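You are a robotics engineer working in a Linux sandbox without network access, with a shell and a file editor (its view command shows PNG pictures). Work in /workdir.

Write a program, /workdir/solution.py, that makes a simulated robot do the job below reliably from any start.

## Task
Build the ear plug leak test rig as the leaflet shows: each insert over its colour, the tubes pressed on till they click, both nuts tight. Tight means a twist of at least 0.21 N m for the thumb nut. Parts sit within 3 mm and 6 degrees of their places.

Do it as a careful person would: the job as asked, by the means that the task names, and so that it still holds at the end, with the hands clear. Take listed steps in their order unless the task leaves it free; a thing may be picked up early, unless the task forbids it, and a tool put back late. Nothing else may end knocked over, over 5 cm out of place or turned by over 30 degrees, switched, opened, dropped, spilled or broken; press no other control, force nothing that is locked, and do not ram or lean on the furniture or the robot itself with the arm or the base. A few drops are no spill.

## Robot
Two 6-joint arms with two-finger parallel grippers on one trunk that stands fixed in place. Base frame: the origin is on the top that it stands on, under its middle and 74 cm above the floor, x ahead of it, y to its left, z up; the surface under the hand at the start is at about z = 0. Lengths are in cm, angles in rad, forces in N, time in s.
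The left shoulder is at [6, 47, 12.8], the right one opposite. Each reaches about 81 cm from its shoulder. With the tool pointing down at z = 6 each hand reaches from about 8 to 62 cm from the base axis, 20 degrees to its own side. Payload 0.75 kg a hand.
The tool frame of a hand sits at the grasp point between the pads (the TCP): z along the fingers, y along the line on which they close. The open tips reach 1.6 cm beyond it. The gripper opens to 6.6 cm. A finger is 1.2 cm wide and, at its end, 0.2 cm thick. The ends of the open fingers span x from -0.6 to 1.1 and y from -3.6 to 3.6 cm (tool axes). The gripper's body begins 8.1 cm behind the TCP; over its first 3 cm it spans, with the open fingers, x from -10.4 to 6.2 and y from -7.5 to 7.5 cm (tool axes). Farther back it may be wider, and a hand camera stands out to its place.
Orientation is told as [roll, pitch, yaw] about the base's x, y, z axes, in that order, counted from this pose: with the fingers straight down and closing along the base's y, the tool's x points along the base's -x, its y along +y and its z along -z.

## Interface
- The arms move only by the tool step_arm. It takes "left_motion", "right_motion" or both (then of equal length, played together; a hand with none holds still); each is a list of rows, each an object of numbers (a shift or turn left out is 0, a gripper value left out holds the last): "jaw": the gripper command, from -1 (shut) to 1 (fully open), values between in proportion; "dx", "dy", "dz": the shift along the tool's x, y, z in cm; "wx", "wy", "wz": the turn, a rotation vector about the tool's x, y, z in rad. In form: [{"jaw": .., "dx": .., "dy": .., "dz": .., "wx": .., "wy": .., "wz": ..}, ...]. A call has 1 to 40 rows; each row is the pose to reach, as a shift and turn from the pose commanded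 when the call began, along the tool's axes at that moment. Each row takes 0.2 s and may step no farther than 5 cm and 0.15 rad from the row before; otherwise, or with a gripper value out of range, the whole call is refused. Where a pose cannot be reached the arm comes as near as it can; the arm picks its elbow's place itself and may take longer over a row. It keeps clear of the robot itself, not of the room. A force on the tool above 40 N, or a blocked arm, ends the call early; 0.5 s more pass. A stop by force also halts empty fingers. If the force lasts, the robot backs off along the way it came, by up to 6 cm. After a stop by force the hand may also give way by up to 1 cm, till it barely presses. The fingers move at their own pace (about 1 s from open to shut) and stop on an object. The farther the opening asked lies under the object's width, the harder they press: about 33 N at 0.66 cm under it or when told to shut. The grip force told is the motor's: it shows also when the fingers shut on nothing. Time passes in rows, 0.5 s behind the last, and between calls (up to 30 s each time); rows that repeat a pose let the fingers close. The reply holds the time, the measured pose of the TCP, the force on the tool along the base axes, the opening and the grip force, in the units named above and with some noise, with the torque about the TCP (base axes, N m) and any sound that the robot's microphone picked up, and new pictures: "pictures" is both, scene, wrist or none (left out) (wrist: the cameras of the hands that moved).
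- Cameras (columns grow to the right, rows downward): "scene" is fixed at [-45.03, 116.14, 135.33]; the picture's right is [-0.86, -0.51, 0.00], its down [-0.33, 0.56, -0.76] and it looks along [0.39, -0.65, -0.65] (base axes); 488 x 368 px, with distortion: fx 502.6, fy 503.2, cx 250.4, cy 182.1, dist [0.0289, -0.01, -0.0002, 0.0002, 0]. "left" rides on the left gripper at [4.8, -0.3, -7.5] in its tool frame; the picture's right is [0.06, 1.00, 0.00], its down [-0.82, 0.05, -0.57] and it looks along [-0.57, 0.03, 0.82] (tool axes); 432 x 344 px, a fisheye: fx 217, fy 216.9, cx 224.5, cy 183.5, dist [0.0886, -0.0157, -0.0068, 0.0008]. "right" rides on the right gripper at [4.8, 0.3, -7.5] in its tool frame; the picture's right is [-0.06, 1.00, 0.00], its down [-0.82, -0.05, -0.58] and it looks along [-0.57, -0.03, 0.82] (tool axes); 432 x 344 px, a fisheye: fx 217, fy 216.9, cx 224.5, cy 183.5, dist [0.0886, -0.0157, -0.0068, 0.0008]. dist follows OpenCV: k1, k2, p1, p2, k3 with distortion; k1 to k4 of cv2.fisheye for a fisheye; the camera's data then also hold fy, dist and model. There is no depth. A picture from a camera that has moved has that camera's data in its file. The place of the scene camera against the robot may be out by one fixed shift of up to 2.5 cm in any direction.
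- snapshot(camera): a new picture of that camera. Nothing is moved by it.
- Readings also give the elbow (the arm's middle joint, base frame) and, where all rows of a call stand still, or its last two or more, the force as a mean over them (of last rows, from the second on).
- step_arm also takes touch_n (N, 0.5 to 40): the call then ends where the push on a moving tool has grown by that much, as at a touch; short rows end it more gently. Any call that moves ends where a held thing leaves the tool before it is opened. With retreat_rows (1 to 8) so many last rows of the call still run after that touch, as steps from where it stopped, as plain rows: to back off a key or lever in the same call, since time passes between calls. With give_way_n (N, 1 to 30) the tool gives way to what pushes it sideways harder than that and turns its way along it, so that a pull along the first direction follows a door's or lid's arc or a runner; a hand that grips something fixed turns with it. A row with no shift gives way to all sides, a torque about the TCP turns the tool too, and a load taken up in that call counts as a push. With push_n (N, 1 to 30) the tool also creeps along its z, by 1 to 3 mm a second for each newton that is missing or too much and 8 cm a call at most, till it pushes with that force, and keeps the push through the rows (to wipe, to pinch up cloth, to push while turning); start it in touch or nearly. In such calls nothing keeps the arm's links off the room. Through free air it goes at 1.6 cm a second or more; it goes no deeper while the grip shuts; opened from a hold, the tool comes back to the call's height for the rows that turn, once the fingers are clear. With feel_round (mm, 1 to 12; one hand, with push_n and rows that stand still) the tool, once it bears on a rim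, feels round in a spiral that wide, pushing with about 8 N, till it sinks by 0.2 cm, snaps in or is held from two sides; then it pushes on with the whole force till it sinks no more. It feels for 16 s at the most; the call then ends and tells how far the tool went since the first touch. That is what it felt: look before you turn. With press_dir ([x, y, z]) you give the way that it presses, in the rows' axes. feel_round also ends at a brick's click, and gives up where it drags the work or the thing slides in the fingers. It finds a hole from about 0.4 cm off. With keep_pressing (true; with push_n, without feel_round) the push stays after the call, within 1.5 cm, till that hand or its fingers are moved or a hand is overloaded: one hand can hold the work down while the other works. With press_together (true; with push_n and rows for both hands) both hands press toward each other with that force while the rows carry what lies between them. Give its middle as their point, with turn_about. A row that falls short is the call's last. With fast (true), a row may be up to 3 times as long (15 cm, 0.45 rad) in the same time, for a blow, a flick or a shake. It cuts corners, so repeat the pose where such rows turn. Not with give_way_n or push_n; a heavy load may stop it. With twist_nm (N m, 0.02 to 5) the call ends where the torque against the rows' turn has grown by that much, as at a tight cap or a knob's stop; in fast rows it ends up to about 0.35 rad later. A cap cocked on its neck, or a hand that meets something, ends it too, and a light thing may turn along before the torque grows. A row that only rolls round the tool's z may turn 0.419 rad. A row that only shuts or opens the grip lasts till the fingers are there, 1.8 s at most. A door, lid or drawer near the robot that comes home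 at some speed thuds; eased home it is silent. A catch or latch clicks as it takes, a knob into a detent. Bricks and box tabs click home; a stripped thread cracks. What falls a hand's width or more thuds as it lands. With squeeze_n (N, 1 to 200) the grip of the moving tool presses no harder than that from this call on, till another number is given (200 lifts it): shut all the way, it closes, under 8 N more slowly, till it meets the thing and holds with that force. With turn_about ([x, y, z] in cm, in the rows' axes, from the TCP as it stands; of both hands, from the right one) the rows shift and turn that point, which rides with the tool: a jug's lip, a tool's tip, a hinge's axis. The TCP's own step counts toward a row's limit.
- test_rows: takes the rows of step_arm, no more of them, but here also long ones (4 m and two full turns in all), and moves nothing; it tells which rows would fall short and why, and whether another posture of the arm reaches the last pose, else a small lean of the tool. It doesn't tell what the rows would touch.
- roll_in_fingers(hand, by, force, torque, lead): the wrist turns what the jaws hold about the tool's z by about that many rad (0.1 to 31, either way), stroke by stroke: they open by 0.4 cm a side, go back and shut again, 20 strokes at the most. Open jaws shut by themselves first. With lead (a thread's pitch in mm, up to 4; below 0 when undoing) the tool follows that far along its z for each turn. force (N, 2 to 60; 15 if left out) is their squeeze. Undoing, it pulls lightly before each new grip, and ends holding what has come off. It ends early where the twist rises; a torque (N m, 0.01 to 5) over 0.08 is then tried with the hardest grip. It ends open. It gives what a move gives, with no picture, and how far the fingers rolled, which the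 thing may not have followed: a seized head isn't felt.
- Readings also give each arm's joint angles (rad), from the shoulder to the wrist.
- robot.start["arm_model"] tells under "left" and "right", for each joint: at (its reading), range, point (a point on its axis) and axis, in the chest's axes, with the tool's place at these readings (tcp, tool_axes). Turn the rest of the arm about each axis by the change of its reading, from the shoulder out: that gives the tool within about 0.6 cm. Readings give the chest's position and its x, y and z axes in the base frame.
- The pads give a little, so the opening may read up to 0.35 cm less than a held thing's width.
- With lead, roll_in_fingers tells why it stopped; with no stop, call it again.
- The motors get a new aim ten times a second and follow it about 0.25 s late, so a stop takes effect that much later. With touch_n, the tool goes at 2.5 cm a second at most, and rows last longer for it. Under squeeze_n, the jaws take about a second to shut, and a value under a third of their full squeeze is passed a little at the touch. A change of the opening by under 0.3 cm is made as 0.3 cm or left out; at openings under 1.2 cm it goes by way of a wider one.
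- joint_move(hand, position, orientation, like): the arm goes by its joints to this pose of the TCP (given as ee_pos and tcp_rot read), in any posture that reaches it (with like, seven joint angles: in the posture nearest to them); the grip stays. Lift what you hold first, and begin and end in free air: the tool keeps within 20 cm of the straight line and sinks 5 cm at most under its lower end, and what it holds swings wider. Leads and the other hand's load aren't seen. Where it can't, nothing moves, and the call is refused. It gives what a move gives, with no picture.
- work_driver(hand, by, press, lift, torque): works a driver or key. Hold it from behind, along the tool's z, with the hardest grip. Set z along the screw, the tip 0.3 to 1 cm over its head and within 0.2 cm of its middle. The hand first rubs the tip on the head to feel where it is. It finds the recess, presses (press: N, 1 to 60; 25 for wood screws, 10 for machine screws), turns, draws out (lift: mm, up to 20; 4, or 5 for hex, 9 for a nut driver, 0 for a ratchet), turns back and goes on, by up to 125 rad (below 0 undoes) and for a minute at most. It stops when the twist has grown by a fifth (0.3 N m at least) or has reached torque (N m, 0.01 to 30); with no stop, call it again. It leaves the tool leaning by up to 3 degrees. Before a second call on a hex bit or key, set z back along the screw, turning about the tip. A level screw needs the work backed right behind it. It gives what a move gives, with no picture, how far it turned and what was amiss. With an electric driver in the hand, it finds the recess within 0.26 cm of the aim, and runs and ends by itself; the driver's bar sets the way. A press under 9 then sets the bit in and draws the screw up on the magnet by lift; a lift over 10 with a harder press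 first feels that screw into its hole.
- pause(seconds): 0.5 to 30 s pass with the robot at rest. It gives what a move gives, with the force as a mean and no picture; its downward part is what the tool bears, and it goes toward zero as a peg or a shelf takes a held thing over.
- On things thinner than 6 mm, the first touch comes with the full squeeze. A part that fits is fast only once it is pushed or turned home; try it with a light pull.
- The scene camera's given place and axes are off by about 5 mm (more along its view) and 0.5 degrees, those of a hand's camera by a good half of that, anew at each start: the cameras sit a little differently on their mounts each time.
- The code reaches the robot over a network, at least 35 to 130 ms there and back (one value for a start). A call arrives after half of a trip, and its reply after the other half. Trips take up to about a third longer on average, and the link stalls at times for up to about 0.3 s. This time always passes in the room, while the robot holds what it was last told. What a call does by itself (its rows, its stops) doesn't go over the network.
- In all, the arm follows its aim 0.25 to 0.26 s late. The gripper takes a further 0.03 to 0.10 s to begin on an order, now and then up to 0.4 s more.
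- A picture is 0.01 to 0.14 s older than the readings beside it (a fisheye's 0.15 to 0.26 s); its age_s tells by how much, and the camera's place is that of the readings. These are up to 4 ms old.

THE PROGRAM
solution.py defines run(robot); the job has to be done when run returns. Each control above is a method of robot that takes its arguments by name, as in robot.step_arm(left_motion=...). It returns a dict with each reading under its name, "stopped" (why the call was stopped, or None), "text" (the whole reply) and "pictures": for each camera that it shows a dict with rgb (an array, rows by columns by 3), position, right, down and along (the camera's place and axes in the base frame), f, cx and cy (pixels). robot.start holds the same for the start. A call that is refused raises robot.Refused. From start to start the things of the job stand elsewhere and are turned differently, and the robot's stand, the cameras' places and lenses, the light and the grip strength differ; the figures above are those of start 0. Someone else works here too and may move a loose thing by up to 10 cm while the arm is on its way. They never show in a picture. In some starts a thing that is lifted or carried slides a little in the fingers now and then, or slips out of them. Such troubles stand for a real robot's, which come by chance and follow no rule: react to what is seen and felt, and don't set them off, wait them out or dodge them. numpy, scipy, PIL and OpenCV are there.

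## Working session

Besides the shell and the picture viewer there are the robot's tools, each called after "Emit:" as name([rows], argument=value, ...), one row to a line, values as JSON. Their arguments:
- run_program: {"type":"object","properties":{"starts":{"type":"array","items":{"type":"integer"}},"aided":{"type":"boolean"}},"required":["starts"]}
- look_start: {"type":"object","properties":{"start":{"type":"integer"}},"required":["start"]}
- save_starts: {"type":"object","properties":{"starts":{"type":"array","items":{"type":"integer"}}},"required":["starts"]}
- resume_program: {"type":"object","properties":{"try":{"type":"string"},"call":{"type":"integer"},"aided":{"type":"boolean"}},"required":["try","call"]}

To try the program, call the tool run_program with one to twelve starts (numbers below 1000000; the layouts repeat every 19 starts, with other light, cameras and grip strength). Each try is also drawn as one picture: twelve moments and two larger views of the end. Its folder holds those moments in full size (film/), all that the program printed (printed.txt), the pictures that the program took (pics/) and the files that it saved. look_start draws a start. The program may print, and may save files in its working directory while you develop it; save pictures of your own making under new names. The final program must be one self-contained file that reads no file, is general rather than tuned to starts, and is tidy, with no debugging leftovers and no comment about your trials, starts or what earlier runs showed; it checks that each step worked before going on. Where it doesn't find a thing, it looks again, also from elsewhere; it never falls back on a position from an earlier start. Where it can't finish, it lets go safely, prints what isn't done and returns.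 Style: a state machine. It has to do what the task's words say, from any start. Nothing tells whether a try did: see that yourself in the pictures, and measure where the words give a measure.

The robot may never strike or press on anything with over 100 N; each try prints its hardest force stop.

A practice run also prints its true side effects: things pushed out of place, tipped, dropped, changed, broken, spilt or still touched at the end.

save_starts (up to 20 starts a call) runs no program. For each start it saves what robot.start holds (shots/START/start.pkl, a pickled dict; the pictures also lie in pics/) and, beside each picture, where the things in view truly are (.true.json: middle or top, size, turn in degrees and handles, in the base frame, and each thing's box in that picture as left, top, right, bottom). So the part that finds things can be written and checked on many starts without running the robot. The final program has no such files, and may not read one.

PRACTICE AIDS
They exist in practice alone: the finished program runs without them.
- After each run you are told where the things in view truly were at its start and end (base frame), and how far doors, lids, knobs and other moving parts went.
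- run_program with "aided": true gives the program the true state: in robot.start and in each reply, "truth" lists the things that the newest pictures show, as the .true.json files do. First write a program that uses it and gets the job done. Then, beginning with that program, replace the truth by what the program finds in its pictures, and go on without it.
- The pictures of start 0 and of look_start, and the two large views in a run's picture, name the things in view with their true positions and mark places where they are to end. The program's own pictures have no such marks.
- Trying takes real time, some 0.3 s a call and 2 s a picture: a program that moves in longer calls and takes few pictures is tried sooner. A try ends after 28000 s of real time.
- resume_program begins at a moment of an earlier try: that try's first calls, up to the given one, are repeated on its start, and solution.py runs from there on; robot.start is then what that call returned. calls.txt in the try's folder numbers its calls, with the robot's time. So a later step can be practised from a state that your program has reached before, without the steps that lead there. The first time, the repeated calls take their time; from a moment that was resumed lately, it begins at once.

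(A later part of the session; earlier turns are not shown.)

```bash
cd /workdir && cat src/80_builder.py
```

```text
# ------------------------------------------------------------------------------------ the job

@dataclass(eq=False)
class Step:
    """One part's way into the rig."""
    verb: str
    kind: str
    tone: str
    seat: np.ndarray  # its pose on the base
    ledges: tuple     # the heights above that at which it may catch on a rim
    torque: float = 0  # for a nut that is on its post already: how tight it is to be made, in N m

    def __str__(self):
        name = f"{self.tone} insert" if self.kind == "insert" else self.kind
        return f"{self.verb} the {name} at x = {self.seat[0, 3]:.1f}"

    def mishaps(self):
        """How the part may be out of its seat: an insert cocked, a tube or the bar aslant, a plate caught on the posts."""
        if self.kind == "insert":
            return [spin @ shift(z=1.6) @ turn(y=0.4) @ shift(z=-1.0) for spin in ROUND[::3]]
        if self.verb == "level":
            return [np.eye(4)] + [shift(z=0.4) @ turn(x=x) @ turn(y=y) for x in (-0.1, 0.1) for y in (-0.04, 0.04)]
        if self.verb == "straighten":
            return [spin @ shift(1.9, 0, -1.2) @ turn(y=0.22) @ shift(-1.9, 0, 1.2) for spin in ROUND[::3]]
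        return [shift(z=ledge) for ledge in self.ledges if self.kind in PLATES]


# Torques as the wrist reads them: the aim for a nut, and the least that will do. The wrist's own friction is
# 0.03 N m of that, and a nut resists undoing with about four fifths of the rest.
TIGHT, JUST_TIGHT = 0.39, 0.32
INSERTS = [Step("fit", "insert", colour, shift(x=x, z=5.6), (1.0,)) for colour, x in LABELS.items()]
TUBES = [Step("fit", "tube", "grey", shift(x=x, z=8.0), (0.9,)) for x in LABELS.values()]
LEVEL = Step("level", "bar", "grey", shift(z=15.8), ())
UPRIGHTS = [Step("straighten", "tube", "grey", shift(x=x, z=7.8), ()) for x in LABELS.values()]
STEPS = [Step("fit", "tray", "grey", shift(z=BASE_TOP), (0.6,)),
         Step("fit", "deck", "grey", shift(z=5.6), (POST_TOP - 5.6, THREAD_END - 5.6)),
         *INSERTS,
         # A jolt may throw a bare insert out of its hole, so each is checked again before its tube goes on.
         *(step for insert, tube in zip(INSERTS, TUBES) for step in (replace(insert, verb="check"), tube)),
         Step("fit", "bar", "grey", shift(z=15.8), (POST_TOP - 15.8, THREAD_END - 15.8)),
         # A jolt may also tip a tube under the bar. That can be mended as long as the nuts are only just started.
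         *(step for x in POSTS
           for step in (Step("fit", "nut", "brass", shift(x=x, z=NUT_START), (POST_TOP - NUT_START,)), LEVEL)),
         *(Step("run down", "nut", "brass", shift(x=x, z=NUT_END), ()) for x in POSTS[::-1]),
         LEVEL,
         *(Step("tighten", "nut", "brass", shift(x=x, z=NUT_END), (), torque)
           for x, torque in zip(POSTS * 2, (0.11, TIGHT, TIGHT)))]
PLATES = ("deck", "bar")
FEET = {kind: np.array([[-x, 0, 0], [x, 0, 0]]) for kind, x in (("tray", 7.8), ("deck", POSTS[1]), ("bar", POSTS[1]))}
PECKS = np.vstack([np.zeros((2, 3)), ring(0.09, 5), np.zeros(3), ring(0.19, 8)])[:, :2]
# Tool poses of the left arm from which its camera sees the table: position, yaw, pitch.
SURVEY = [((36, 32, 27), 0.0, -0.15), ((18, 28, 27), -0.2, -0.3), ((17, 9, 27), -0.5, -0.15), ((22, 7, 27), 0.1, 0.35),
          ((31, 9, 27), -0.3, 0.0), ((31, 13, 26), -1.5, 0.3), ((39, 17, 27), -2.2, 0.2), ((44, 20, 28), -0.7, 0.1)]
PARKING = ((30, 44, 28), 0.0, 0.0)
SEARCH_TARGETS = np.array([(x, y, 0) for x in (4, 22, 40) for y in (-36, -12, 12, 36)])
STROKE = 5.0       # of the wrist, on a nut
POST_REACH = 50.0  # from a shoulder: how far out an upright hand works on a nut with ease
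TOWS = np.vstack([np.zeros(3)] + [ring(radius, 16) for radius in (1.2, 2.4, 3.6)])
MAX_SETBACKS = 10  # for one step


def mirrored(arm, position, yaw, pitch):
    return pointing_down(np.multiply(position, (1, arm.side, 1)), yaw * arm.side, pitch)


class Builder:
    """The state machine. Each state is a method that gives the next state."""

    def __init__(self, robot):
        self.link = Link(robot)
        self.arms = [Arm(name, self.link) for name in ("left", "right")]
        self.arm = self.arms[0]                   # the arm at work; the other one is parked
        self.world = World(self.arms)
        self.todo, self.setbacks = list(STEPS), 0
        self.chosen = []                          # the arms and grips that this step has tried
        self.space = Space([])
        self.table_colour = self.view = None
        self.part = self.pick = self.drop = None  # the part at hand, and where it is taken and left
        self.spot = None                          # its place on the table, if it goes there first
        self.grip = self.pinch = None             # the tool in the held part's frame: last seen, and as taken
        self.grip_seen, self.grip_tries = False, 0
        self.aside = np.zeros(2)                  # from the seat as reckoned to the seat as last seen

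    def run(self):
        state = self.survey
        while state:
            try:
                state = state()
            except Setback as setback:
                state = self.after(setback)
        print("Not done: " + "; ".join(map(str, self.todo)) if self.todo else "The rig is built.")

    def after(self, setback):
        print(f"Setback{f' ({self.step})' if self.todo else ''}: {setback}")
        self.setbacks += 1
        if self.setbacks <= MAX_SETBACKS:
            return self.recover
        return {1: self.give_up, 2: self.give_up, 3: self.set_down_here}.get(self.setbacks - MAX_SETBACKS)

    @property
    def step(self):
        return self.todo[0]

    def load(self):
        return None if self.grip is None else apply(inv(self.grip), self.part.shape.skin)

    def holding(self):
        return abs(self.arm.opening - WIDTH[self.part.kind] + 0.15) < 0.45

    def place(self):
        return shift(*self.aside) @ self.world.base.pose @ self.step.seat if self.spot is None else self.spot

    def goal(self):
        """The tool's pose with the part in its next place."""
        return self.place() @ self.drop.symmetry @ self.grip

    # -- moving

    def travel(self, goal):
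        self.arm.glide(self.space.route(self.arm, self.arm.joints, goal, self.arm.opening, self.load()))

    def park(self):
        goal = self.arm.joints_for(mirrored(self.arm, *PARKING))
        if abs(self.arm.joints - goal).max() > 0.15:
            self.travel(goal)

    def engage(self, arm):
        if arm is not self.arm:
            self.park()
            self.arm = arm

    def withdraw(self):
        """Straight up into free air."""
        arm = self.arm
        arm.anchor()
        height = self.space.headroom(arm, FULL_OPENING if self.grip is None else arm.opening, self.load())
        if height:
            arm.straight(shift(z=height) @ arm.tool(arm.joints), 0.4)

    # -- looking

    def take_view(self):
        self.view = View(self.arm, self.arm.rest(5, picture=True))
        if self.table_colour is not None:
            self.view.classify(self.table_colour)
        return self.view

    def look(self):
        """Takes a picture, measures what the hand holds and checks the table. Gives the things it showed."""
        view, world = self.take_view(), self.world
        if self.grip is not None:
            self.measure_grip(view)
        shown = world.update(view)
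        if world.base in shown and self.todo:
            self.aside = ((world.base_as_seen(view) - world.base.pose) @ self.step.seat)[:2, 3]
        return shown

    def look_at(self, target, rank, lowest=22.0, across=(0, 0, 0)):
        """Looks at a point from the easiest side, or another for a higher rank; across a line, if one is given."""
        arms = self.arms if self.grip is None else [self.arm]
        options = [(cost + (arm is not self.arm) + abs((arm.tool(joints)[:3, 3] - target) @ across), arm, joints)
                   for arm in arms for cost, joints in self.space.lookouts(arm, target, self.load(), lowest)]
        if not options:
            return []
        _, arm, joints = sorted(options, key=lambda option: option[0])[2 * rank % len(options)]
        self.engage(arm)
        self.travel(joints)
        if self.grip is None:
            arm.set_opening(FULL_OPENING, 4)
        return self.look()

    def measure_grip(self, view):
        """Fits the held part as it was pinched, or farther afield where that shows clearly better: it may slide."""
        to_camera, held = inv(view.arm.mount()), inv(self.pinch)
        centred = shift(held[0, 3], 0, held[2, 3]) @ turn(y=np.arctan2(held[0, 2], held[2, 2]))
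        blockers = [(body.shape, inv(view.camera()) @ body.pose) for body in self.world.bodies]

        def fit_near(swing, slack, doubt):
            guess = shift(z=1.0) @ turn(y=swing) @ shift(z=-1.0) @ centred
            return Fitter(view.between_fingers(), self.part.shape, self.part.tone, to_camera @ guess,
                          to_camera @ shift(z=1.0), (0.01, slack, 0.01, doubt, 0.05, doubt), blockers).run()

        tight, loose = (0.01, 0.02) if self.part.kind == "nut" else (0.02, 0.1)
        fit, slid = fit_near(0, tight, 0.05), False
        for enough, swings, slack, doubt in ((0.85, [0], loose, 0.3), (0.6, spread(-0.8, 0.8, 0.2), 0.1, 0.7)):
            if fit.matched < enough or not fit.plausible():
                other = max((fit_near(swing, slack, doubt) for swing in swings), key=Fit.merit)
                if other.beats(fit):
                    fit, slid = other, True
        self.grip_seen = fit.plausible()
        if self.grip_seen:
            self.grip = inv(view.arm.mount() @ fit.pose)
            if slid or norm((self.grip - self.pinch)[:3, 3]) > 3:
                self.pinch = self.grip
        view.loads = [(self.part.shape, to_camera @ inv(self.grip))]

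    def insist_on_grip(self):
        if not (self.grip_seen and self.holding()):
            raise Setback("the part does not show in the hand")

    def vantage(self, near):
        """Joints close to the pose from which the camera sees much of the base past the load."""
        arm, options = self.arm, []
        for radius, lift in itertools.product((0, 5, 10, 15), (0, 4)):
            for offset in ring(radius, 8 if radius else 1):
                joints = arm.joints_for(shift(*offset + (0, 0, lift)) @ near)
                if joints is not None and self.space.clearance(arm, joints, arm.opening, self.load()) >= FREE_AIR:
                    fitter = self.world.fitter(self.view, self.world.base, camera=arm.tool(joints) @ arm.mount())
                    options.append((min(len(fitter.edges(fitter.guess).points), 220) - 4 * (radius + lift), joints))
        return max(options, key=lambda option: option[0], default=(0, self.drop.top))[1]

    # -- states: finding things

    def survey(self):
        """Sweeps both cameras over the table; from other angles after a setback."""
        views, veer = [], 0.35 * np.sin(2 * self.setbacks)
        for arm in self.arms:
            x, y, _ = arm.tool(arm.joints)[:3, 3]
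            if abs(y) < 20:
                arm.glide(arm.path([pointing_down((x - 2, y + 3 * arm.side, 26))]))
            arm.glide(arm.path([mirrored(arm, *PARKING)]), jaw=1)
        for self.arm in self.arms:
            for position, yaw, pitch in SURVEY:
                self.arm.glide(self.arm.path([mirrored(self.arm, position, yaw + veer, pitch)]))
                views.append(self.take_view())
            self.arm.glide(self.arm.path([mirrored(self.arm, *PARKING)]))
        self.table_colour = np.median(np.vstack([view.colour[:140][view.clear[:140]][::7] for view in views]), axis=0)
        for view in views:
            view.classify(self.table_colour)
        self.world.find_base(views)
        if self.world.base is None:
            raise Setback("the base is nowhere to be seen")
        self.world.resight(views)
        self.world.detect(views, self.world.unfound)
        for arm in self.arms:
            arm.mount_doubt = 8
        for view in views:
            view.clear = view.clear_of_fingers()
        self.world.resight(views)
        return self.plan

    def missing(self):
        """The parts that are not found, the one that is needed now first."""
        parts = [item for item in self.world.unfound if item[0] in WIDTH]
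        return sorted(parts, key=lambda item: item != (self.step.kind, self.step.tone))

    def search(self):
        """Looks for a missing part: where it was last, from several sides, and then all over the table."""
        world, wanted, views = self.world, self.missing()[0], [self.view]
        self.space = Space(world.bodies)
        last = world.last_seen.get(wanted, world.base.centre) * (1, 1, 0)
        targets = [(last, rank + self.setbacks) for rank in range(3)]
        targets += [(target, 0) for target in sorted(SEARCH_TARGETS, key=lambda target: norm(target - last))]
        for target, rank in targets:
            self.look_at(target, rank)
            views.append(self.view)
            for part in world.detect(views[-3:], [wanted], fallen=True):
                if self.inspect(part):
                    return self.plan
                views.clear()
        raise Setback(f"the {wanted[1]} {wanted[0]} is nowhere to be seen")

    def inspect(self, part):
        """Looks closely from three sides at what seems to be the part. Gives it as it lies, or None."""
        views, self.space = [], Space(self.world.bodies)
        self.world.bodies.remove(part)
        self.world.unfound.append((part.kind, part.tone))
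        for rank in range(3):
            self.look_at(part.centre, rank, lowest=16.0 if part.kind in TIPPED else 22.0)
            views.append(self.view)
        return self.world.recognise(views, Body(part.kind, part.tone, part.pose, fallen=True))

    def find_rig(self):
        """Looks for the base from several sides, with the part in the hand."""
        for rank in range(5):
            self.world.refind_base(self.view)
            self.space = Space(self.world.bodies)
            if self.world.base in self.look_at(self.world.base.centre, rank):
                return self.arrive
        raise Setback("the base is nowhere to be seen")

    # -- states: bringing a part to its place

    def step_for(self, part):
        return next(step for step in self.todo if (step.kind, step.tone) == (part.kind, part.tone))

    def space_without(self, part, steps=()):
        """The room round a part, once these steps are done."""
        to_come = [Body(step.kind, step.tone, self.world.base.pose @ step.seat) for step in steps]
        return Space([body for body in self.world.bodies if body is not part] + to_come)

    def picks(self, space, part):
        return space.stations(self.arms, part.kind, part.pose, LIFT, GRIPS[part.kind])

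    def drops(self, space, step, grips=None):
        """The stations at the step's seat. A nut needs an upright hand, whose camera looks down on the post."""
        grips = [(cost, grip) for cost, grip in grips or GRIPS[step.kind] if step.kind != "nut" or grip[2, 2] < -0.9]
< truncated lines 298-470 >
... * across, ledge - depth) @ turn(x=side * roll) @ inv(place) @ self.goal()
            self.arm.straight(pose, 0.1 if across < 0 else 0.03, learn=depth < 0)

    def feel_past(self, ledge, way):
        """Lowers the part past a rim that may catch it."""
        self.move_to(ledge + 0.6, 0.6)
        for attempt in range(len(PECKS)):
            way(ledge, attempt)
            self.look()
            self.insist_on_grip()
            if self.misses()[:, 2].max() < ledge - (0.11 if self.part.kind in PLATES else 0.22):
                return
        raise Setback("the part does not go in")

    def lower(self):
        """Takes the part down to its place or the table; a plate that tilts and jams is measured and levelled."""
        for _ in range(3):
            for height in spread(0, max(self.height(), 0.01), 1.0)[-2::-1]:
                self.move_to(max(height, 0.05), learn=height > 0)
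                if self.height() > height + 0.4:
                    break
            else:
                return
            if self.spot is not None:
                return
            self.look()
            self.move_to(self.height() + 0.3)
        raise Setback("the part is blocked")

    def seat(self):
        if self.spot is None:
            self.insist_on_grip()
            ways = [self.ease_on] if self.part.kind in ("insert", "tube") else [self.peck, self.tip_in]
            for ledge, way in zip(self.step.ledges, ways):
                self.feel_past(ledge, way)
            if self.part.kind == "nut":  # it jams on the post when pushed, but slides to the thread by itself
                self.move_to(min(self.height(), 0.45))
                return self.release
        self.lower()
        return self.tow if self.spot is None and self.step.kind == "deck" else self.release

    def overreach(self, base_pose):
        posts = apply(base_pose, FEET["deck"])[:, :2]
        return max(min(norm(arm.root()[:2, 3] - post) for arm in self.arms) - POST_REACH for post in posts)

    def tow(self):
        """Finds the rig a place a little nearer, if an upright hand could not reach over both posts otherwise."""
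        world, base = self.world, self.world.base
        others = Space([body for body in world.bodies if body is not base and body.seat is None])
        for way in sorted(TOWS, key=lambda way: 3 * max(self.overreach(shift(*way) @ base.pose), 0) + norm(way)):
            if not way.any():
                break
            swept = apply(base.pose, base.shape.skin) + np.outer((0.3, 0.6, 1), way)[:, None]
            if others.gap(swept).min() > 0.5 and others.station(self.arm, "deck", shift(*way) @ self.place(), self.grip,
                                                                self.drop.symmetry, self.drop.height):
                world.forget(base)
                world.move_rig(shift(*way) @ base.pose)
                return self.drag
        return self.release

    def drag(self):
        """Takes the deck, and the rig with it, to the new place. The arm gives way, so it is aimed past that."""
        beyond = np.zeros(2)
        for _ in range(3):
            self.arm.straight(shift(*beyond, 0.05) @ self.goal(), 0.15, learn=False)
            miss = self.misses()[:, :2].mean(0)
            if norm(miss) < 0.4:
                break
            beyond = np.clip(beyond - miss, -2, 2)
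        return self.release

    def note_left(self):
        """The part is out of the hand, and taken to be in its next place."""
        part = self.part
        part.pose, part.fallen, self.grip = self.place() @ self.drop.symmetry, False, None
        part.seat = self.step.seat @ self.drop.symmetry if self.spot is None else None
        self.world.bodies.append(part)

    def release(self):
        goal = self.goal()
        self.arm.let_go(WIDTH[self.part.kind])
        self.note_left()
        self.arm.straight(shift(z=self.drop.height) @ goal, 0.8)
        self.arm.set_opening(open_for(self.part.kind), 2)
        self.look()
        return self.plan

    def fit_part(self, mishaps=()):
        """The pose of the part on the rig in the newest picture, or None: as reckoned, unless another shows better."""
        camera, fit = self.view.camera(), self.world.fitter(self.view, self.part, 0.1).run()
        for enough, poses, doubt, tilt in ((0.85, [self.part.pose], 0.7, 0.07), (0.75, mishaps, 0.3, 0.12)):
            if fit.matched < enough and poses:
                fitter = self.world.fitter(self.view, self.part, doubt, tilt)
                other = max((fitter.moved_to(inv(camera) @ pose).run() for pose in poses), key=Fit.merit)
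                fit = other if other.beats(fit) else fit
        return camera @ fit.pose if fit.plausible() else None

    def examine(self, target, **options):
        """The poses in which the part shows on the rig: in the newest picture, and then from other sides."""
        part, seat = self.part, self.world.base.pose @ self.step.seat
        mishaps = [seat @ mishap @ inv(seat) @ part.pose for mishap in self.step.mishaps()]
        self.space = Space(self.world.bodies + [Body(part.kind, part.tone, pose) for pose in mishaps])
        for rank in range(5):
            if rank:
                self.look_at(target, rank - 1, **options)
            if (pose := self.fit_part(mishaps)) is not None:
                yield pose

    def check(self):
        """Looks whether the part stands in its place; from all sides before it is taken up again."""
        part, pose = self.part, None
        for pose in self.examine(part.centre):
            if part.is_near(pose):
                return {"tube": self.press, "nut": self.start_nut}.get(part.kind, self.advance)
        part.seat = None
        if pose is None:
            self.world.lose(part)
        else:
            part.pose, part.fallen = pose, True
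        raise Setback("the part is not in its place")

    def level(self):
        """Looks whether the bar still lies flat. If it does not show so, the tubes under it come next."""
        world, self.space = self.world, Space(self.world.bodies)
        for rank in range(3):
            self.look_at(apply(world.base.pose, (0, 0, NUT_END)), rank, lowest=32.0)
            fitter = world.fitter(self.view, Body("bar", "grey", world.base.pose @ self.step.seat), 0.4, 0.08)
            fitter.blockers = [blocker for blocker in fitter.blockers if blocker[0] is SHAPES["nut"]]
            fit = max((fitter.moved_to(fitter.guess @ tilt).run() for tilt in self.step.mishaps()), key=Fit.merit)
            if fit.sure() and apply(inv(fitter.guess) @ fit.pose, FEET["bar"])[:, 2].max() < 0.3:
                return self.advance
        self.todo[1:1] = UPRIGHTS
        return self.advance

    def straighten(self):
        """Looks under the bar; a tube that leans there is pushed upright with the fingertips, and looked at again."""
        seat, leans = self.world.base.pose @ self.step.seat, []
        for pose in itertools.islice(self.examine(seat[:3, 3], lowest=17.0, across=seat[:3, 0]), 3):
            leans.append(pose[:2, 2] * np.sign(pose[2, 2]))
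            if norm(leans[-1]) < 0.09:
                return self.advance
        if not leans:
            return self.advance
        arm, top, start, end = self.space_without(self.part).prod(self.arms, seat, np.median(leans, axis=0), self.space)
        self.engage(arm)
        arm.set_opening(POKER)
        self.travel(top)
        arm.straight(start, 0.5)
        for _ in range(3):  # the arm gives way at first
            arm.straight(end, 0.1)
        arm.straight(start, 0.3)
        raise Setback("the tube stood aslant")

    def advance(self):
        done = self.todo.pop(0)
        if done.verb == "fit" and done.kind in PLATES:
            self.world.join(self.part)
        self.setbacks, self.chosen = 0, []
        return self.plan

    # -- states: making parts fast

    def take_station(self, grips, rise):
        """Brings the better arm over the part that stands on the rig."""
        part, self.space = self.part, Space(self.world.bodies)
        stations = self.space_without(part).stations(self.arms, part.kind, part.pose, rise, grips, carried=False).values()
        if not stations:
            raise Setback("no arm reaches the part on the rig")
        self.pick = min(stations, key=lambda station: station.cost + 0.3 * (station.arm is not self.arm))
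        self.engage(self.pick.arm)
        self.travel(self.pick.top)

    def sight_part(self):
        """Looks at the part on the rig; gives the way from its middle as reckoned to its middle as seen."""
        self.look()
        pose = self.fit_part()
        return np.zeros(3) if pose is None else apply(pose, self.part.shape.skin.mean(0)) - self.part.centre

    def press(self):
        """Sets both fingertips on the tube's rim and pushes, harder and harder, till it clicks."""
        if self.link.clicked:
            return self.advance
        self.take_station(ON_RIM, 3.0)
        arm, tool = self.arm, shift(*self.sight_part()[:2]) @ self.pick.tool(self.part.pose)
        arm.set_opening(2.55)
        arm.straight(shift(z=1.0) @ tool, 0.5)
        for height in (0.5, 0.3, 0.3):
            arm.nudge(shift(z=height) @ tool)
        force = 0
        while force < 60 and not self.link.clicked and arm.tool(arm.joints)[2, 3] > tool[2, 3] - 0.8:
            arm.push(tool, force, force := force + 3)
        while force > 0:
            arm.push(tool, force, force := max(force - 6, 0))
        arm.nudge(shift(z=0.3) @ arm.tool(arm.joints))
        arm.straight(shift(z=self.pick.height) @ tool, 0.8)
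        if not self.link.clicked:
            raise Setback("the tube does not click")
        self.part.seat = shift(z=-0.2) @ self.part.seat
        arm.set_opening(FULL_OPENING, 3)
        self.look()
        return self.advance

    def sink_nut(self, way):
        self.part.seat = shift(z=-way) @ self.part.seat
        self.world.move_rig(self.world.base.pose)

    def regrip_nut(self, squeeze):
        """Opens, winds the wrist back, centres and shuts on the nut; tells how much higher than reckoned it shows."""
        arm = self.arm
        arm.set_opening(open_for("nut"), 3)
        arm.spin(-arm.spun - STROKE / 2, 0.4)
        aside = self.sight_part()
        middle, tool = self.part.pose[:3, 3] + (*aside[:2], self.pick.grip[2, 3]), arm.tool(arm.joints)
        tool = pointing_down(middle, np.arctan2(-tool[1, 0], -tool[0, 0]))
        if norm(middle - arm.tool(arm.joints)[:3, 3]) > 0.5:
            arm.straight(tool, 0.3)
        for _ in range(5):
            if norm((middle - arm.tool(arm.joints)[:3, 3]) * (1, 1, 0.5)) > 0.05:
                arm.nudge(tool)
        arm.aim = arm.joints
        arm.set_opening(0, 6, squeeze)
        if not self.holding():
            self.leave_nut()
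            raise Setback("the fingers did not close on the nut")
        return aside[2]

    def turn_nut(self, angle, speed):
        self.sink_nut(LEAD * angle)
        self.arm.spin(angle, speed)

    def leave_nut(self):
        self.arm.let_go(WIDTH["nut"])
        self.withdraw()

    def start_nut(self):
        """Turns the nut by one stroke, so that the thread takes it."""
        self.take_station(ON_NUT, 2.5)
        self.regrip_nut(12)
        self.turn_nut(STROKE, 0.3)
        self.leave_nut()
        return self.advance

    def run_down(self):
        """Spins the nut down to just above the bar: one nut that pressed on it alone would tip it."""
        self.take_station(ON_NUT, 2.5)
        lags = [0, 0]
        for _ in range(16):
            left = (self.part.seat[2, 3] - NUT_END - 0.04) / LEAD
            if left < 1:
                self.leave_nut()
                return self.advance
            lags.append(self.regrip_nut(12))
            if min(lags[-3:]) > 0.25:
                self.sink_nut(-0.2)
                lags.append(0)
            self.turn_nut(min(left, STROKE), 0.3)
        self.leave_nut()
        raise Setback("the nut does not go down its thread")

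    def tighten(self):
        """Turns the nut on in small steps till two readings in a row show the torque; regrips where the pads slip."""
        self.take_station(ON_NUT, 2.5)
        arm, wanted = self.arm, self.step.torque
        for _ in range(6):
            self.regrip_nut(200)
            torques, start = [0, 0], arm.tool(arm.joints)[:3, 3]
            while arm.spun < STROKE / 2:
                self.turn_nut(0.07 if torques[-1] < 0.25 else 0.04, 0.04)
                torques.append(arm.torque)
                if min(torques[-2:]) > wanted:
                    self.leave_nut()
                    return self.advance
                if arm.opening < 2.68 or norm(arm.tool(arm.joints)[:3, 3] - start) > 0.35:
                    wanted = min(wanted, max(wanted - 0.025, JUST_TIGHT))
                    break
        self.leave_nut()
        raise Setback("the nut does not get tight")

    # -- states: trouble and the end

    def get_clear(self):
        """Notes it if the hand has lost its part, and takes the hand into free air."""
        arm = self.arm
        arm.anchor()
        if self.grip is not None and arm.opening < 1.2:
            if self.spot is None and norm(self.misses()[:, :2]).max() < 0.4:
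                self.note_left()
            else:
                self.part.pose, self.grip = arm.tool(arm.joints) @ inv(self.grip), None
                self.world.lose(self.part)
        if self.grip is None and arm.squeezing:
            arm.let_go(WIDTH[self.part.kind])
        self.withdraw()

    def recover(self):
        """Gets the hand clear and takes stock."""
        if self.world.base is None:
            return self.survey
        self.get_clear()
        if self.grip is None:
            self.arm.set_opening(FULL_OPENING)
        self.look()
        return self.plan

    def give_up(self):
        """Sets down on the table what the hand still holds."""
        self.get_clear()
        if self.grip is not None:
            self.space = Space(self.world.bodies)
            self.choose_spot({})
            self.travel(self.drop.top)
            self.lower()
            self.release()
        return self.finish

    def set_down_here(self):
        """The last resort: sinks straight down till the part bears on something, and lets go."""
        arm = self.arm
        arm.anchor()
        if self.grip is not None:
            tool = arm.tool(arm.joints)
            points = apply(tool, self.load())
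            depth = next(depth for depth in np.arange(0, 60, 0.1)
                         if points[:, 2].min() < depth or self.space.gap(points - (0, 0, depth)).min() < 0)
            self.grip = None
            try:
                arm.straight(shift(z=-depth) @ tool, 0.3)
            finally:
                arm.let_go(WIDTH[self.part.kind])
            self.withdraw()

    def finish(self):
        self.park()


def run(robot):
    Builder(robot).run()
```

```bash
cd /workdir && sed -n 296,472p src/80_builder.py
```

```text
        """The stations at the step's seat. A nut needs an upright hand, whose camera looks down on the post."""
        grips = [(cost, grip) for cost, grip in grips or GRIPS[step.kind] if step.kind != "nut" or grip[2, 2] < -0.9]
        return space.stations(self.arms, step.kind, self.world.base.pose @ step.seat, step.ledges[0] + 1.0, grips)

    def plan(self):
        """Decides what is to be done next for the step at hand."""
        if not self.todo:
            return self.finish
        if self.grip is not None:
            return self.reroute
        if self.step is LEVEL:
            return self.level
        if seated := self.world.seated(self.step.kind, self.step.seat):
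            self.part = seated
            states = {"straighten": self.straighten, "run down": self.run_down, "tighten": self.tighten}
            return states.get(self.step.verb, self.check)
        if self.missing() and (self.setbacks < 2 or not self.world.loose(self.step.kind, self.step.tone)):
            return self.search
        return self.look_ahead if self.step.kind in ("deck", "tube", "bar") and self.setbacks < 2 else self.choose

    def look_ahead(self):
        """Moves a part that is needed later to a free spot, if the growing rig would put it out of reach."""
        for part in self.world.bodies:
            if part.kind in WIDTH and part.seat is None and norm((part.centre - self.world.base.centre)[:2]) < 25:
                step = self.step_for(part)
                later = self.space_without(part, self.todo[:self.todo.index(step)])
                if step is not self.step and not later.reaches(self.arms, part):
                    self.part, self.space = part, self.space_without(part)
                    if len(self.chosen) < 4 and (picks := self.picks(self.space, part)):
                        self.pick, self.drop, self.spot = later.relay(part.kind, picks, self.drops(later, step))
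                        return self.approach
        return self.choose

    def choose(self):
        """Chooses a part, an arm and a grip; and a spot on the way, if no one grip serves both ends."""
        plans = []
        for part in self.world.loose(self.step.kind, self.step.tone):
            space = self.space_without(part)
            picks, drops = self.picks(space, part), self.drops(space, self.step)
            for key in picks:
                picks[key].cost += 2 * self.chosen.count(key) * (self.setbacks > 1)
            plans.append((space.direct(picks, drops), part, space, picks, drops))
        (_, self.pick, self.drop), self.part, self.space, picks, drops = min(plans, key=lambda plan: (plan[0][0], not plan[3]))
        self.spot = None
        if not drops or len(self.chosen) > 2 * MAX_SETBACKS:
            raise Setback("no grip brings the part to its place")
        if not picks:
            return self.dislodge
        if self.pick is None:
            self.pick, self.drop, self.spot = self.space.relay(self.step.kind, picks, drops)
        return self.approach

    def dislodge(self):
        """Pushes a part that no grip reaches with the fingertips; it is then looked for anew."""
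        part, others, self.space = self.part, self.space, Space(self.world.bodies)
        if not (push := others.shove(self.arms, part, self.space)):
            self.world.lose(part)
            raise Setback("the part lies out of reach")
        arm, top, start, way = push
        self.chosen.append((arm, None))
        self.engage(arm)
        self.arm.set_opening(POKER)
        self.travel(top)
        arm.straight(start, 0.5)
        part.pose, self.space = shift(*way) @ part.pose, others
        self.world.lose(part)
        for share in (1, 0.8):
            arm.straight(shift(*share * way) @ start, 0.25)
        return self.recover

    def reroute(self):
        """Finds a way on for the part as it now sits in the hand: to the rig, or to the table for a fresh grip."""
        self.space, self.spot, step = Space(self.world.bodies), None, self.step_for(self.part)
        self.grip_tries += 1
        self.drop = self.drops(self.space, step, [(0, self.grip)]).get((self.arm, id(self.grip)))
        if self.drop is None or step is not self.step or not (self.grip_seen and self.holding()) or self.grip_tries > 1:
            self.choose_spot(self.drops(self.space, step))
        return self.carry

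    def choose_spot(self, drops):
        held = {(self.arm, id(self.grip)): Station(self.arm, self.grip, np.eye(4), 0, self.arm.joints, 0)}
        _, self.drop, self.spot = self.space.relay(self.part.kind, held, drops)

    def approach(self):
        self.chosen.append((self.pick.arm, id(self.pick.grip)))
        self.engage(self.pick.arm)
        before = self.part.pose
        self.travel(self.pick.top)
        self.arm.set_opening(FULL_OPENING, 3)
        shown = self.look()
        if self.part in self.world.bodies and self.part not in shown:
            self.world.lose(self.part)
        if self.part not in shown or norm(untwist(inv(before) @ self.part.pose)[3:]) > 0.6:
            raise Setback("the part is not where it was")
        return self.grasp

    def grasp(self):
        arm, tool, opening = self.arm, self.pick.tool(self.part.pose), open_for(self.part.kind)
        arm.straight(shift(z=self.pick.height) @ tool, 1.0, jaw=jaw_for(opening))
        for height in (3.0, 1.0, 0.35, 0.0):
            arm.straight(shift(z=height) @ tool, 0.5)
        arm.set_opening(0, 8)
        if not self.holding():
            arm.set_opening(opening)
            self.world.lose(self.part)
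            raise Setback("the fingers did not close on the part")
        self.world.remove(self.part)
        self.grip = self.pinch = inv(self.part.pose @ self.pick.symmetry) @ arm.tool(arm.joints)
        self.grip_tries, self.link.clicked = 0, False
        aside = np.zeros(3) if self.part.fallen else self.space.way_out(apply(self.part.pose, self.part.shape.skin))
        if aside.any():
            arm.straight(shift(*aside[:2], 0.4) @ tool, 0.3)
        arm.straight(shift(*aside[:2], self.pick.height) @ tool, 1.0)
        self.look()
        self.insist_on_grip()
        return self.carry

    def carry(self):
        if self.spot is None:
            self.travel(self.vantage(self.arm.tool(self.drop.top)))
            if self.world.base not in self.look():
                return self.find_rig
        return self.arrive

    def arrive(self):
        arm = self.arm
        for arrived in (False, True):
            slid = untwist(inv(self.drop.grip) @ self.grip)
            if norm(slid[:3]) > 0.12 or norm(slid[3:]) > 0.8 or norm((arm.tool(self.drop.top) - self.goal())[:2, 3]) > 1.5:
                raise Setback("the part has slid in the fingers, or its place has moved")
            if not arrived:
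                joints = arm.joints_for(shift(z=self.drop.height) @ self.goal(), margin=0)
                self.travel(self.drop.top if joints is None else joints)
                self.look()
        return self.seat

    def misses(self, offset=(0, 0)):
        """From where each foot of the held part is to stand to where it is."""
        feet = apply(inv(self.grip), FEET.get(self.part.kind, np.zeros((1, 3))))
        return apply(self.arm.tool(self.arm.joints), feet) - apply(shift(*offset) @ self.goal(), feet)

    def height(self):
        return self.misses()[:, 2].mean()

    def move_to(self, height, step=0.2, **options):
        self.arm.straight(shift(z=height) @ self.goal(), step, **options)

    def hover(self, height, offset=(0, 0)):
        for _ in range(6):
            self.arm.nudge(shift(*offset, height) @ self.goal())
            if norm((self.misses(offset) - (0, 0, height)) * (1, 1, 0.4)).max() < 0.05:
                break

    def peck(self, ledge, attempt):
        """Comes straight down on a rim from just above it; a little to the side on later attempts."""
        offset = PECKS[attempt]
        self.hover(ledge + 0.2, offset)
        for depth in (-0.05, 0.1, 0.3, 0.45)[:3 if self.part.kind in PLATES else 4]:
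            self.arm.nudge(shift(*offset, ledge - depth) @ self.goal(), learn=depth < 0.2)

    def ease_on(self, ledge, attempt):
        """The same as a peck, but in one slow move, which does not jolt the loose inserts."""
        if attempt:
            self.move_to(ledge + 0.5)
        self.hover(ledge + 0.4, PECKS[attempt])
        for depth in (0.45, 0.75):
            self.arm.straight(shift(*PECKS[attempt], ledge - depth) @ self.goal(), 0.1, learn=False)
            if not ledge - 0.25 < self.height() < ledge - 0.03:  # clearly in, or clearly caught
                break

    def tip_in(self, ledge, attempt):
        """Dips one side of a plate's holes past the step on the posts, slides up to them and levels it."""
        side, along, place = (-1) ** attempt, (0, 0.06, -0.06)[attempt // 2 % 3], self.place()
        for roll, across, depth in ((0.035, -0.08, -0.2), (0.035, -0.08, 0.15), (0.03, 0.12, 0.25), (0, 0.05, 0.35)):
            pose = place @ shift(along, side * across, ledge - depth) @ turn(x=side * roll) @ inv(place) @ self.goal()
            self.arm.straight(pose, 0.1 if across < 0 else 0.03, learn=depth < 0)
```

```bash
cd /workdir && cut -c1-190 runs/104_start190/log.txt | sed -n 1,260p
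```

```text
#0 t0/0 survey fit the tray at x = 0.0
   unfound []
#38 t112/241 plan fit the tray at x = 0.0
#38 t112/241 choose fit the tray at x = 0.0
    left [17.95  3.45  1.3 ] cost 0.6 1.6 tilt -14 h 5.5 10.6 
#38 t112/243 approach fit the tray at x = 0.0
   #41 look Bti
#41 t152/271 grasp fit the tray at x = 0.0
   #49 look Bi grip d [-0.1 -0.2 -0.3  0.2  0.9  1.4]
#49 t170/288 carry fit the tray at x = 0.0
   #51 look Bl grip d [ 0.   0.  -0.  -0.  -0.1  2.3]
#51 t178/298 arrive fit the tray at x = 0.0
   #53 look tti miss [[0.29, 1.29, 10.73], [-0.04, 1.23, 10.71]] Fz 0.3
#53 t185/307 seat fit the tray at x = 0.0
   #65 look Bt miss [[-0.75, -0.06, 0.14], [-0.86, -0.08, 0.13]] Fz -1.6
#66 t202/329 release fit the tray at x = 0.0
   #73 look Blttii
#73 t215/343 plan fit the tray at x = 0.0
#73 t215/343 check fit the tray at x = 0.0
     fit fit the tray at x = 0.0 n 111 m 0.94 [ 0. -0.] True
#73 t215/346 advance fit the tray at x = 0.0
#73 t215/346 plan fit the deck at x = 0.0
#73 t215/346 look_ahead fit the deck at x = 0.0
#73 t215/357 choose fit the deck at x = 0.0
    left [35.04 16.1   0.5 ] cost 2.0 1.7 tilt -14 h 5.5 15.9 
#73 t215/359 approach fit the deck at x = 0.0
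   #76 look Bdin
#76 t232/373 grasp fit the deck at x = 0.0
   #84 look Bi
#84 t249/389 carry fit the deck at x = 0.0
   #86 look Bl
#86 t258/399 arrive fit the deck at x = 0.0
   #88 look ltti miss [[0.65, -0.35, 15.48], [1.47, -0.19, 15.38]] Fz 3.4
#88 t264/406 seat fit the deck at x = 0.0
   #94 look ltti miss [[0.5, 1.21, 12.88], [0.02, 1.13, 12.75]] Fz 1.3
   #100 look ltti miss [[0.26, 0.67, 10.71], [-0.04, 0.61, 10.7]] Fz -2.0
#111 t320/486 tow fit the deck at x = 0.0
#111 t320/486 release fit the deck at x = 0.0
   #118 look Bltii
#118 t335/502 plan fit the deck at x = 0.0
#118 t335/502 check fit the deck at x = 0.0
#118 t335/502 advance fit the deck at x = 0.0
#118 t335/502 plan fit the blue insert at x = -5.2
#118 t335/502 choose fit the blue insert at x = -5.2
    right [ 6.18 -7.56  2.33] cost 1.3 2.9 tilt -25 h 5.5 3.5 
#118 t335/505 approach fit the blue insert at x = -5.2
   #122 look Bin
#122 t354/520 grasp fit the blue insert at x = -5.2
   #130 look Bn grip d [ 0.   1.1  0.3 -0.3  1.4  0.7]
#130 t372/539 carry fit the blue insert at x = -5.2
   #132 look Bltt
#132 t379/548 arrive fit the blue insert at x = -5.2
   #134 look Blttn miss [[0.53, 0.71, 3.24]] Fz 0.7
#134 t384/555 seat fit the blue insert at x = -5.2
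   #143 look Bltti miss [[0.33, 0.51, 0.49]] Fz 0.8
#144 t400/576 release fit the blue insert at x = -5.2
   #151 look Bltinn
#151 t412/588 plan fit the blue insert at x = -5.2
#151 t412/588 check fit the blue insert at x = -5.2
#151 t412/589 advance fit the blue insert at x = -5.2
#151 t412/589 plan fit the orange insert at x = 0.0
#151 t412/589 choose fit the orange insert at x = 0.0
    right [ 27.23 -17.37   2.33] cost 0.7 2.6 tilt -12 h 5.5 5.0 
#151 t412/592 approach fit the orange insert at x = 0.0
   #154 look Bti
#154 t422/601 grasp fit the orange insert at x = 0.0
   #162 look B grip d [-0.1  0.6  0.2 -0.5  0.4  0.8]
#162 t442/618 carry fit the orange insert at x = 0.0
   #164 look Blttn
#164 t448/627 arrive fit the orange insert at x = 0.0
   #166 look Blttin miss [[0.36, -0.68, 4.98]] Fz 0.2
#166 t453/635 seat fit the orange insert at x = 0.0
   #172 look Bttin grip d [-0.2  3.5 -0.  -1.3 -0.1  0.2] miss [[0.74, 0.37, 0.54]] Fz 0.2
#173 t468/656 release fit the orange insert at x = 0.0
   #180 look Blttin
#180 t480/669 plan fit the orange insert at x = 0.0
#180 t480/669 check fit the orange insert at x = 0.0
#180 t480/670 advance fit the orange insert at x = 0.0
#180 t480/670 plan fit the green insert at x = 5.2
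#180 t480/670 choose fit the green insert at x = 5.2
    left [36.41 26.89  2.33] cost 1.0 2.9 tilt -25 h 5.5 3.5 
#180 t480/672 approach fit the green insert at x = 5.2
   #184 look Bttin
#184 t499/688 grasp fit the green insert at x = 5.2
   #192 look tn grip d [-0.   0.9 -0.   0.3 -0.3  0.5]
#192 t517/705 carry fit the green insert at x = 5.2
   #194 look Bt
#194 t525/716 arrive fit the green insert at x = 5.2
   #196 look Bbt miss [[-0.14, 0.36, 3.09]] Fz -1.7
#196 t531/724 seat fit the green insert at x = 5.2
   #201 look Bbt miss [[0.03, 1.05, 0.56]] Fz -0.1
#202 t544/740 release fit the green insert at x = 5.2
   #209 look Bbt
#209 t555/753 plan fit the green insert at x = 5.2
#209 t555/753 check fit the green insert at x = 5.2
#209 t555/756 advance fit the green insert at x = 5.2
#209 t555/756 plan check the blue insert at x = -5.2
#209 t555/756 check check the blue insert at x = -5.2
   #212 look Bltn
   #215 look Blttnn
   #218 look Bttn
   #221 look Bltn
#221 t596/806 advance check the blue insert at x = -5.2
#221 t596/806 plan fit the tube at x = -5.2
#221 t596/806 look_ahead fit the tube at x = -5.2
#221 t596/807 choose fit the tube at x = -5.2
    right [ 17.95 -37.22   1.55] cost 0.9 1.1 tilt -58 h 8.5 3.4 
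#221 t596/812 approach fit the tube at x = -5.2
   #225 look bt
#225 t617/828 grasp fit the tube at x = -5.2
   #234 look b
#234 t642/853 carry fit the tube at x = -5.2
   #236 look B
#236 t651/866 arrive fit the tube at x = -5.2
   #238 look Bnn miss [[2.16, -0.89, 2.96]] Fz -0.2
#238 t656/873 seat fit the tube at x = -5.2
   #247 look Bnn miss [[-0.57, 0.82, 1.59]] Fz 10.6
   #256 look Bnn grip d [ 0.3  2.3 -0.  -1.8  0.4  0.4] miss [[-0.11, 0.97, 1.57]] Fz 11.3
   #265 look Bnn grip d [ 0.2  1.7 -0.  -1.2  0.2  0.3] miss [[0.32, 1.75, 1.6]] Fz 13.4
   #274 look Bnn grip d [ 0.9  1.7  0.1 -1.5  0.4  0.4] miss [[-0.23, 2.18, 1.57]] Fz 15.5
   #283 look nn grip d [-0.1  4.  -0.  -3.2 -0.3  0.4] miss [[-0.39, 1.31, 1.56]] Fz 14.8
   #292 look nn grip d [-0.8  1.7 -0.2 -1.6 -0.6  0.4] miss [[-0.29, 0.91, 1.61]] Fz 14.3
   #301 look nn miss [[0.0, 0.54, 1.59]] Fz 14.4
   #310 look nn miss [[-0.26, 0.67, 1.52]] Fz 15.8
   #319 look nn grip d [ 1.1  0.2  0.  -0.1  1.   0.4] miss [[0.02, 0.97, 1.58]] Fz 15.0
   #328 look nn grip d [ 1.2  1.3  0.  -1.1  0.9  0.6] miss [[0.55, 1.7, 1.58]] Fz 16.4
   #337 look nn grip d [ 0.1  3.6 -0.  -2.7 -0.3  0.3] miss [[0.97, 1.58, 1.58]] Fz 16.0
   #346 look nn grip d [-1.   4.2 -0.3 -3.7 -0.7  0.8] miss [[0.47, 1.13, 1.59]] Fz 13.5
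   #355 look nn grip d [-0.5  1.4 -0.  -1.7 -0.4  0.6] miss [[0.15, 0.34, 1.54]] Fz 15.8
   #364 look nn grip d [-0.1  0.9 -0.  -0.9  0.1  0.1] miss [[-0.3, -0.93, 1.53]] Fz 13.7
   #373 look n grip d [-0.   1.2 -0.  -1.1 -0.   0. ] miss [[0.32, -1.28, 1.56]] Fz 16.5
   #382 look n grip d [ 0.6  1.1 -0.1 -0.9  0.4  0.2] miss [[0.95, -0.97, 1.57]] Fz 14.7
SETBACK Setback (fit the tube at x = -5.2): the part does not go in
#382 t867/1292 recover fit the tube at x = -5.2
   #384 look  miss [[3.79, -1.98, 7.94]] Fz -1.0
#384 t875/1305 plan fit the tube at x = -5.2
#384 t875/1305 reroute fit the tube at x = -5.2
    right [ 17.88 -37.24   1.55] cost 0.9 0.6 tilt -84 h 8.5 5.5 [ 17.17 -32.83]
#384 t875/1308 carry fit the tube at x = -5.2
#384 t875/1308 arrive fit the tube at x = -5.2
   #386 look  grip d [-0.3 -0.5 -0.   0.8 -0.1  0.4] miss [[0.96, -2.99, 5.06]] Fz -2.6
#386 t888/1322 seat fit the tube at x = -5.2
#392 t904/1340 release fit the tube at x = -5.2
   #399 look Bt
#399 t916/1350 plan fit the tube at x = -5.2
#399 t916/1350 look_ahead fit the tube at x = -5.2
#399 t916/1352 choose fit the tube at x = -5.2
    right [ 20.22 -30.05   1.55] cost 0.8 1.1 tilt -58 h 5.5 3.4 
#399 t916/1358 approach fit the tube at x = -5.2
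   #402 look t
#402 t929/1367 grasp fit the tube at x = -5.2
   #410 look 
#410 t948/1383 carry fit the tube at x = -5.2
   #412 look B
#412 t957/1395 arrive fit the tube at x = -5.2
   #414 look Bnn miss [[1.52, -2.46, 3.11]] Fz -0.3
#414 t963/1402 seat fit the tube at x = -5.2
   #423 look Bnn grip d [ 0.8  2.8 -0.  -2.3  0.7  0.5] miss [[-1.22, 1.99, 1.67]] Fz 9.8
   #432 look Bnn grip d [ 0.4  1.   0.1 -0.4 -0.1  0.2] miss [[0.21, 0.72, 1.64]] Fz 13.2
   #441 look Bnn grip d [ 0.6  0.6 -0.  -0.5  1.   0.5] miss [[-0.01, 1.37, 1.61]] Fz 14.0
   #450 look Bnn grip d [ 0.5  2.2 -0.  -1.7  0.6  0.5] miss [[0.13, 1.82, 1.63]] Fz 14.4
   #459 look Bnn grip d [-0.3  2.9 -0.2 -2.2 -0.6  0.5] miss [[-0.33, 2.29, 1.65]] Fz 14.1
   #468 look nn grip d [-0.5  0.2  0.1 -0.3 -0.9  0.2] miss [[0.03, 0.88, 1.6]] Fz 17.3
   #477 look nn miss [[-0.44, 0.86, 1.62]] Fz 15.2
   #486 look nn grip d [ 0.   2.  -0.  -1.6 -0.   0.1] miss [[0.07, 0.66, 1.6]] Fz 15.0
   #495 look nn miss [[0.22, 1.1, 1.62]] Fz 14.3
   #504 look nn grip d [ 0.5  1.1 -0.  -1.   0.3  0.2] miss [[0.46, 1.67, 1.63]] Fz 17.4
   #513 look nn grip d [ 0.3  4.6 -0.1 -3.6  0.   0.3] miss [[0.21, 1.71, 1.61]] Fz 17.0
   #522 look nn grip d [-0.9  3.5 -0.3 -2.9 -0.7  0.6] miss [[-0.09, 1.18, 1.63]] Fz 14.9
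   #531 look nn grip d [-0.3  3.4 -0.1 -2.8 -0.   0.2] miss [[-0.04, 0.27, 1.61]] Fz 13.7
   #540 look n grip d [-0.1  2.3 -0.2 -1.9  0.   0.3] miss [[-1.11, -0.9, 1.59]] Fz 12.6
   #549 look  grip d [-0.1  1.2  0.  -1.1 -0.2 -0.1] miss [[-0.14, -1.66, 1.53]] Fz 13.0
   #558 look  grip d [-0.3  1.6 -0.1 -1.   0.   0.8] miss [[0.24, -0.43, 1.58]] Fz 14.7
SETBACK Setback (fit the tube at x = -5.2): the part does not go in
#558 t1174/1836 recover fit the tube at x = -5.2
   #560 look n grip d [ 0.3  0.6 -0.1 -0.9  0.2 -0.4] miss [[3.3, -4.57, 1.98]] Fz -0.5
#560 t1180/1846 plan fit the tube at x = -5.2
#560 t1180/1846 reroute fit the tube at x = -5.2
    right [ 20.19 -30.09   1.55] cost 0.8 0.6 tilt -88 h 5.5 5.5 [ 16. -26.]
#560 t1180/1849 carry fit the tube at x = -5.2
#560 t1180/1849 arrive fit the tube at x = -5.2
   #563 look b miss [[1.24, -4.12, 4.95]] Fz -2.2
#563 t1195/1868 seat fit the tube at x = -5.2
#568 t1209/1881 release fit the tube at x = -5.2
   #575 look bt
#575 t1221/1891 plan fit the tube at x = -5.2
#575 t1221/1891 choose fit the tube at x = -5.2
    left [45.66  7.51  1.55] cost 1.3 1.7 tilt 58 h 5.5 7.9 
#575 t1221/1903 approach fit the tube at x = -5.2
   #579 look Bltt
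#579 t1240/1916 grasp fit the tube at x = -5.2
   #587 look Blt
#587 t1261/1935 carry fit the tube at x = -5.2
   #589 look Bl miss [[-0.96, -0.74, 11.68]] Fz 2.4
#589 t1272/1950 arrive fit the tube at x = -5.2
   #591 look Blt miss [[-1.18, -1.03, 7.84]] Fz 0.2
#591 t1277/1957 seat fit the tube at x = -5.2
   #600 look Bltn grip d [-0.6 -2.9  0.   2.1 -0.4  0.3] miss [[1.24, 0.5, 1.58]] Fz 14.2
   #609 look Bltn grip d [-1.4 -0.8  0.   0.6 -1.1  0.4] miss [[0.5, -0.45, 1.6]] Fz 14.9
   #618 look Bltn grip d [-1.  -1.6  0.   1.4 -0.8  0.4] miss [[0.13, -0.75, 1.58]] Fz 17.5
   #627 look Bltn grip d [ 0.9 -2.9 -0.2  2.4  1.4  0.2] miss [[0.93, -1.89, 1.56]] Fz 17.7
   #636 look Bltn grip d [-0.4 -2.1 -0.1  2.  -0.9  0.6] miss [[0.0, -0.14, 1.6]] Fz 16.4
   #645 look Blt miss [[-0.36, -0.19, 1.55]] Fz 19.2
   #654 look Bl grip d [ 0.1 -2.2 -0.   1.7  0.3  0.2] miss [[0.67, -0.9, 1.58]] Fz 18.5
   #663 look  grip d [ 0.5 -1.2 -0.   1.   0.6  0.1] miss [[0.92, -1.24, 1.58]] Fz 18.1
   #672 look B grip d [-0.6 -3.8 -0.1  3.5 -0.9  0.6] miss [[1.13, -0.18, 1.59]] Fz 19.5
   #681 look B grip d [ 0.6 -3.6 -0.3  3.2  0.5  0.7] miss [[1.76, -0.0, 1.62]] Fz 19.8
   #690 look Bl grip d [ 0.5 -1.4 -0.   1.2  0.3  0.4] miss [[0.7, 0.15, 1.56]] Fz 18.6
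   #699 look Bl miss [[0.42, -0.2, 1.55]] Fz 17.9
   #708 look Bl miss [[0.12, -0.33, 1.58]] Fz 18.1
   #717 look Bl grip d [-0.1  1.3  0.  -0.9 -0.2 -0. ] miss [[0.15, -0.76, 1.55]] Fz 18.0
   #726 look B miss [[0.37, -0.51, 1.5]] Fz 19.0
   #735 look B miss [[0.4, -0.83, 1.54]] Fz 19.7
SETBACK Setback (fit the tube at x = -5.2): the part does not go in
#735 t1498/2405 recover fit the tube at x = -5.2
   #737 look B miss [[-2.96, -2.57, 2.09]] Fz -1.1
#737 t1503/2415 plan fit the tube at x = -5.2
#737 t1503/2415 reroute fit the tube at x = -5.2
    left [45.66  7.51  1.55] cost 1.3 0.7 tilt 79 h 5.5 5.5 [10.47 -7.7 ]
#737 t1503/2418 carry fit the tube at x = -5.2
#737 t1503/2418 arrive fit the tube at x = -5.2
   #739 look  miss [[-2.57, 0.0, 4.65]] Fz -2.4
#739 t1515/2435 seat fit the tube at x = -5.2
#744 t1531/2453 release fit the tube at x = -5.2
   #751 look t
#751 t1543/2464 plan fit the tube at x = -5.2
#751 t1543/2464 choose fit the tube at x = -5.2
    left [12.08 -4.02  1.55] cost 1.0 1.5 tilt -58 h 5.5 6.4 
#751 t1543/2469 approach fit the tube at x = -5.2
   #755 look t
#755 t1561/2482 grasp fit the tube at x = -5.2
   #763 look  grip d [ 0.6 -0.   0.1 -1.3  0.1 -1. ]
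#763 t1581/2500 carry fit the tube at x = -5.2
   #766 look Blt
#766 t1593/2515 arrive fit the tube at x = -5.2
   #768 look Blt miss [[-0.4, 2.24, 6.56]] Fz -0.3
#768 t1599/2522 seat fit the tube at x = -5.2
   #777 look Blt base d 0.5 -0.4 -0.1 grip d [-0.2  3.3  0.  -2.8 -0.3  0.3] miss [[0.06, -0.5, 1.57]] Fz 9.1
   #786 look Blt base d 0.5 0.1 -0.1 grip d [-0.4  3.8 -0.  -3.  -0.3  0.3] miss [[-0.06, -1.01, 1.6]] Fz 11.9
   #795 look Blt base d 0.2 0.2 -0.1 grip d [-0.6  1.1  0.  -1.3 -0.5  0.5] miss [[0.34, -0.9, 1.62]] Fz 13.9
   #804 look Blt miss [[0.31, -0.8, 1.58]] Fz 15.2
   #813 look Blt miss [[0.11, -0.63, 1.54]] Fz 15.8
   #822 look Blt miss [[0.06, -0.87, 1.59]] Fz 15.8
   #831 look Blt grip d [ 0.2  1.2  0.  -0.8  0.1  0.2] miss [[0.38, -1.03, 1.56]] Fz 17.4
   #840 look Blt base d -0.7 -0.2 0.1 miss [[0.29, -0.82, 1.54]] Fz 17.9
   #849 look Blt base d -1.4 0.4 0.3 grip d [-0.9  0.2 -0.1 -0.  -0.6  0.3] miss [[0.86, -1.14, 1.56]] Fz 17.6
   #858 look Blt base d -1.1 0.7 0.3 miss [[0.46, -0.81, 1.56]] Fz 17.5
   #867 look Blt base d -0.9 0.8 0.2 grip d [ 0.4 -1.1  0.   0.7  0.3  0.4] miss [[0.28, -0.06, 1.57]] Fz 16.3
   #876 look Blt base d 0.3 0.2 -0.1 grip d [ 0.7 -1.1  0.   0.7  0.5  0.3] miss [[0.15, -0.56, 1.59]] Fz 15.5
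   #885 look Blt miss [[-0.79, -0.45, 1.54]] Fz 16.2
   #894 look Blt base d -0.4 -0.1 0.1 grip d [-0.2  1.7  0.  -1.4 -0.3  0.4] miss [[-0.23, -1.2, 1.6]] Fz 16.5
   #903 look Blt base d -0.4 -0.1 0.1 grip d [-0.3  1.5  0.  -1.  -0.2  0.3] miss [[-0.47, -0.46, 1.56]] Fz 17.3
   #912 look Blt base d -0.4 -0.1 0.1 grip d [-0.5  1.2  0.  -1.2 -0.5  0.4] miss [[0.11, -1.5, 1.58]] Fz 16.2
SETBACK Setback (fit the tube at x = -5.2): the part does not go in
#912 t1813/2983 recover fit the tube at x = -5.2
   #914 look l base d -0.3 -0.2 0.1 grip d [ 0.1 -1.9 -0.   1.6  0.2 -0.3] miss [[-1.16, -0.89, 6.76]] Fz -2.3
#914 t1820/2998 plan fit the tube at x = -5.2
#914 t1820/2998 reroute fit the tube at x = -5.2
    left [12.09 -4.01  1.55] cost 1.0 0.5 tilt -68 h 5.5 5.5 [15.53 -3.7 ]
#914 t1820/3000 carry fit the tube at x = -5.2
```

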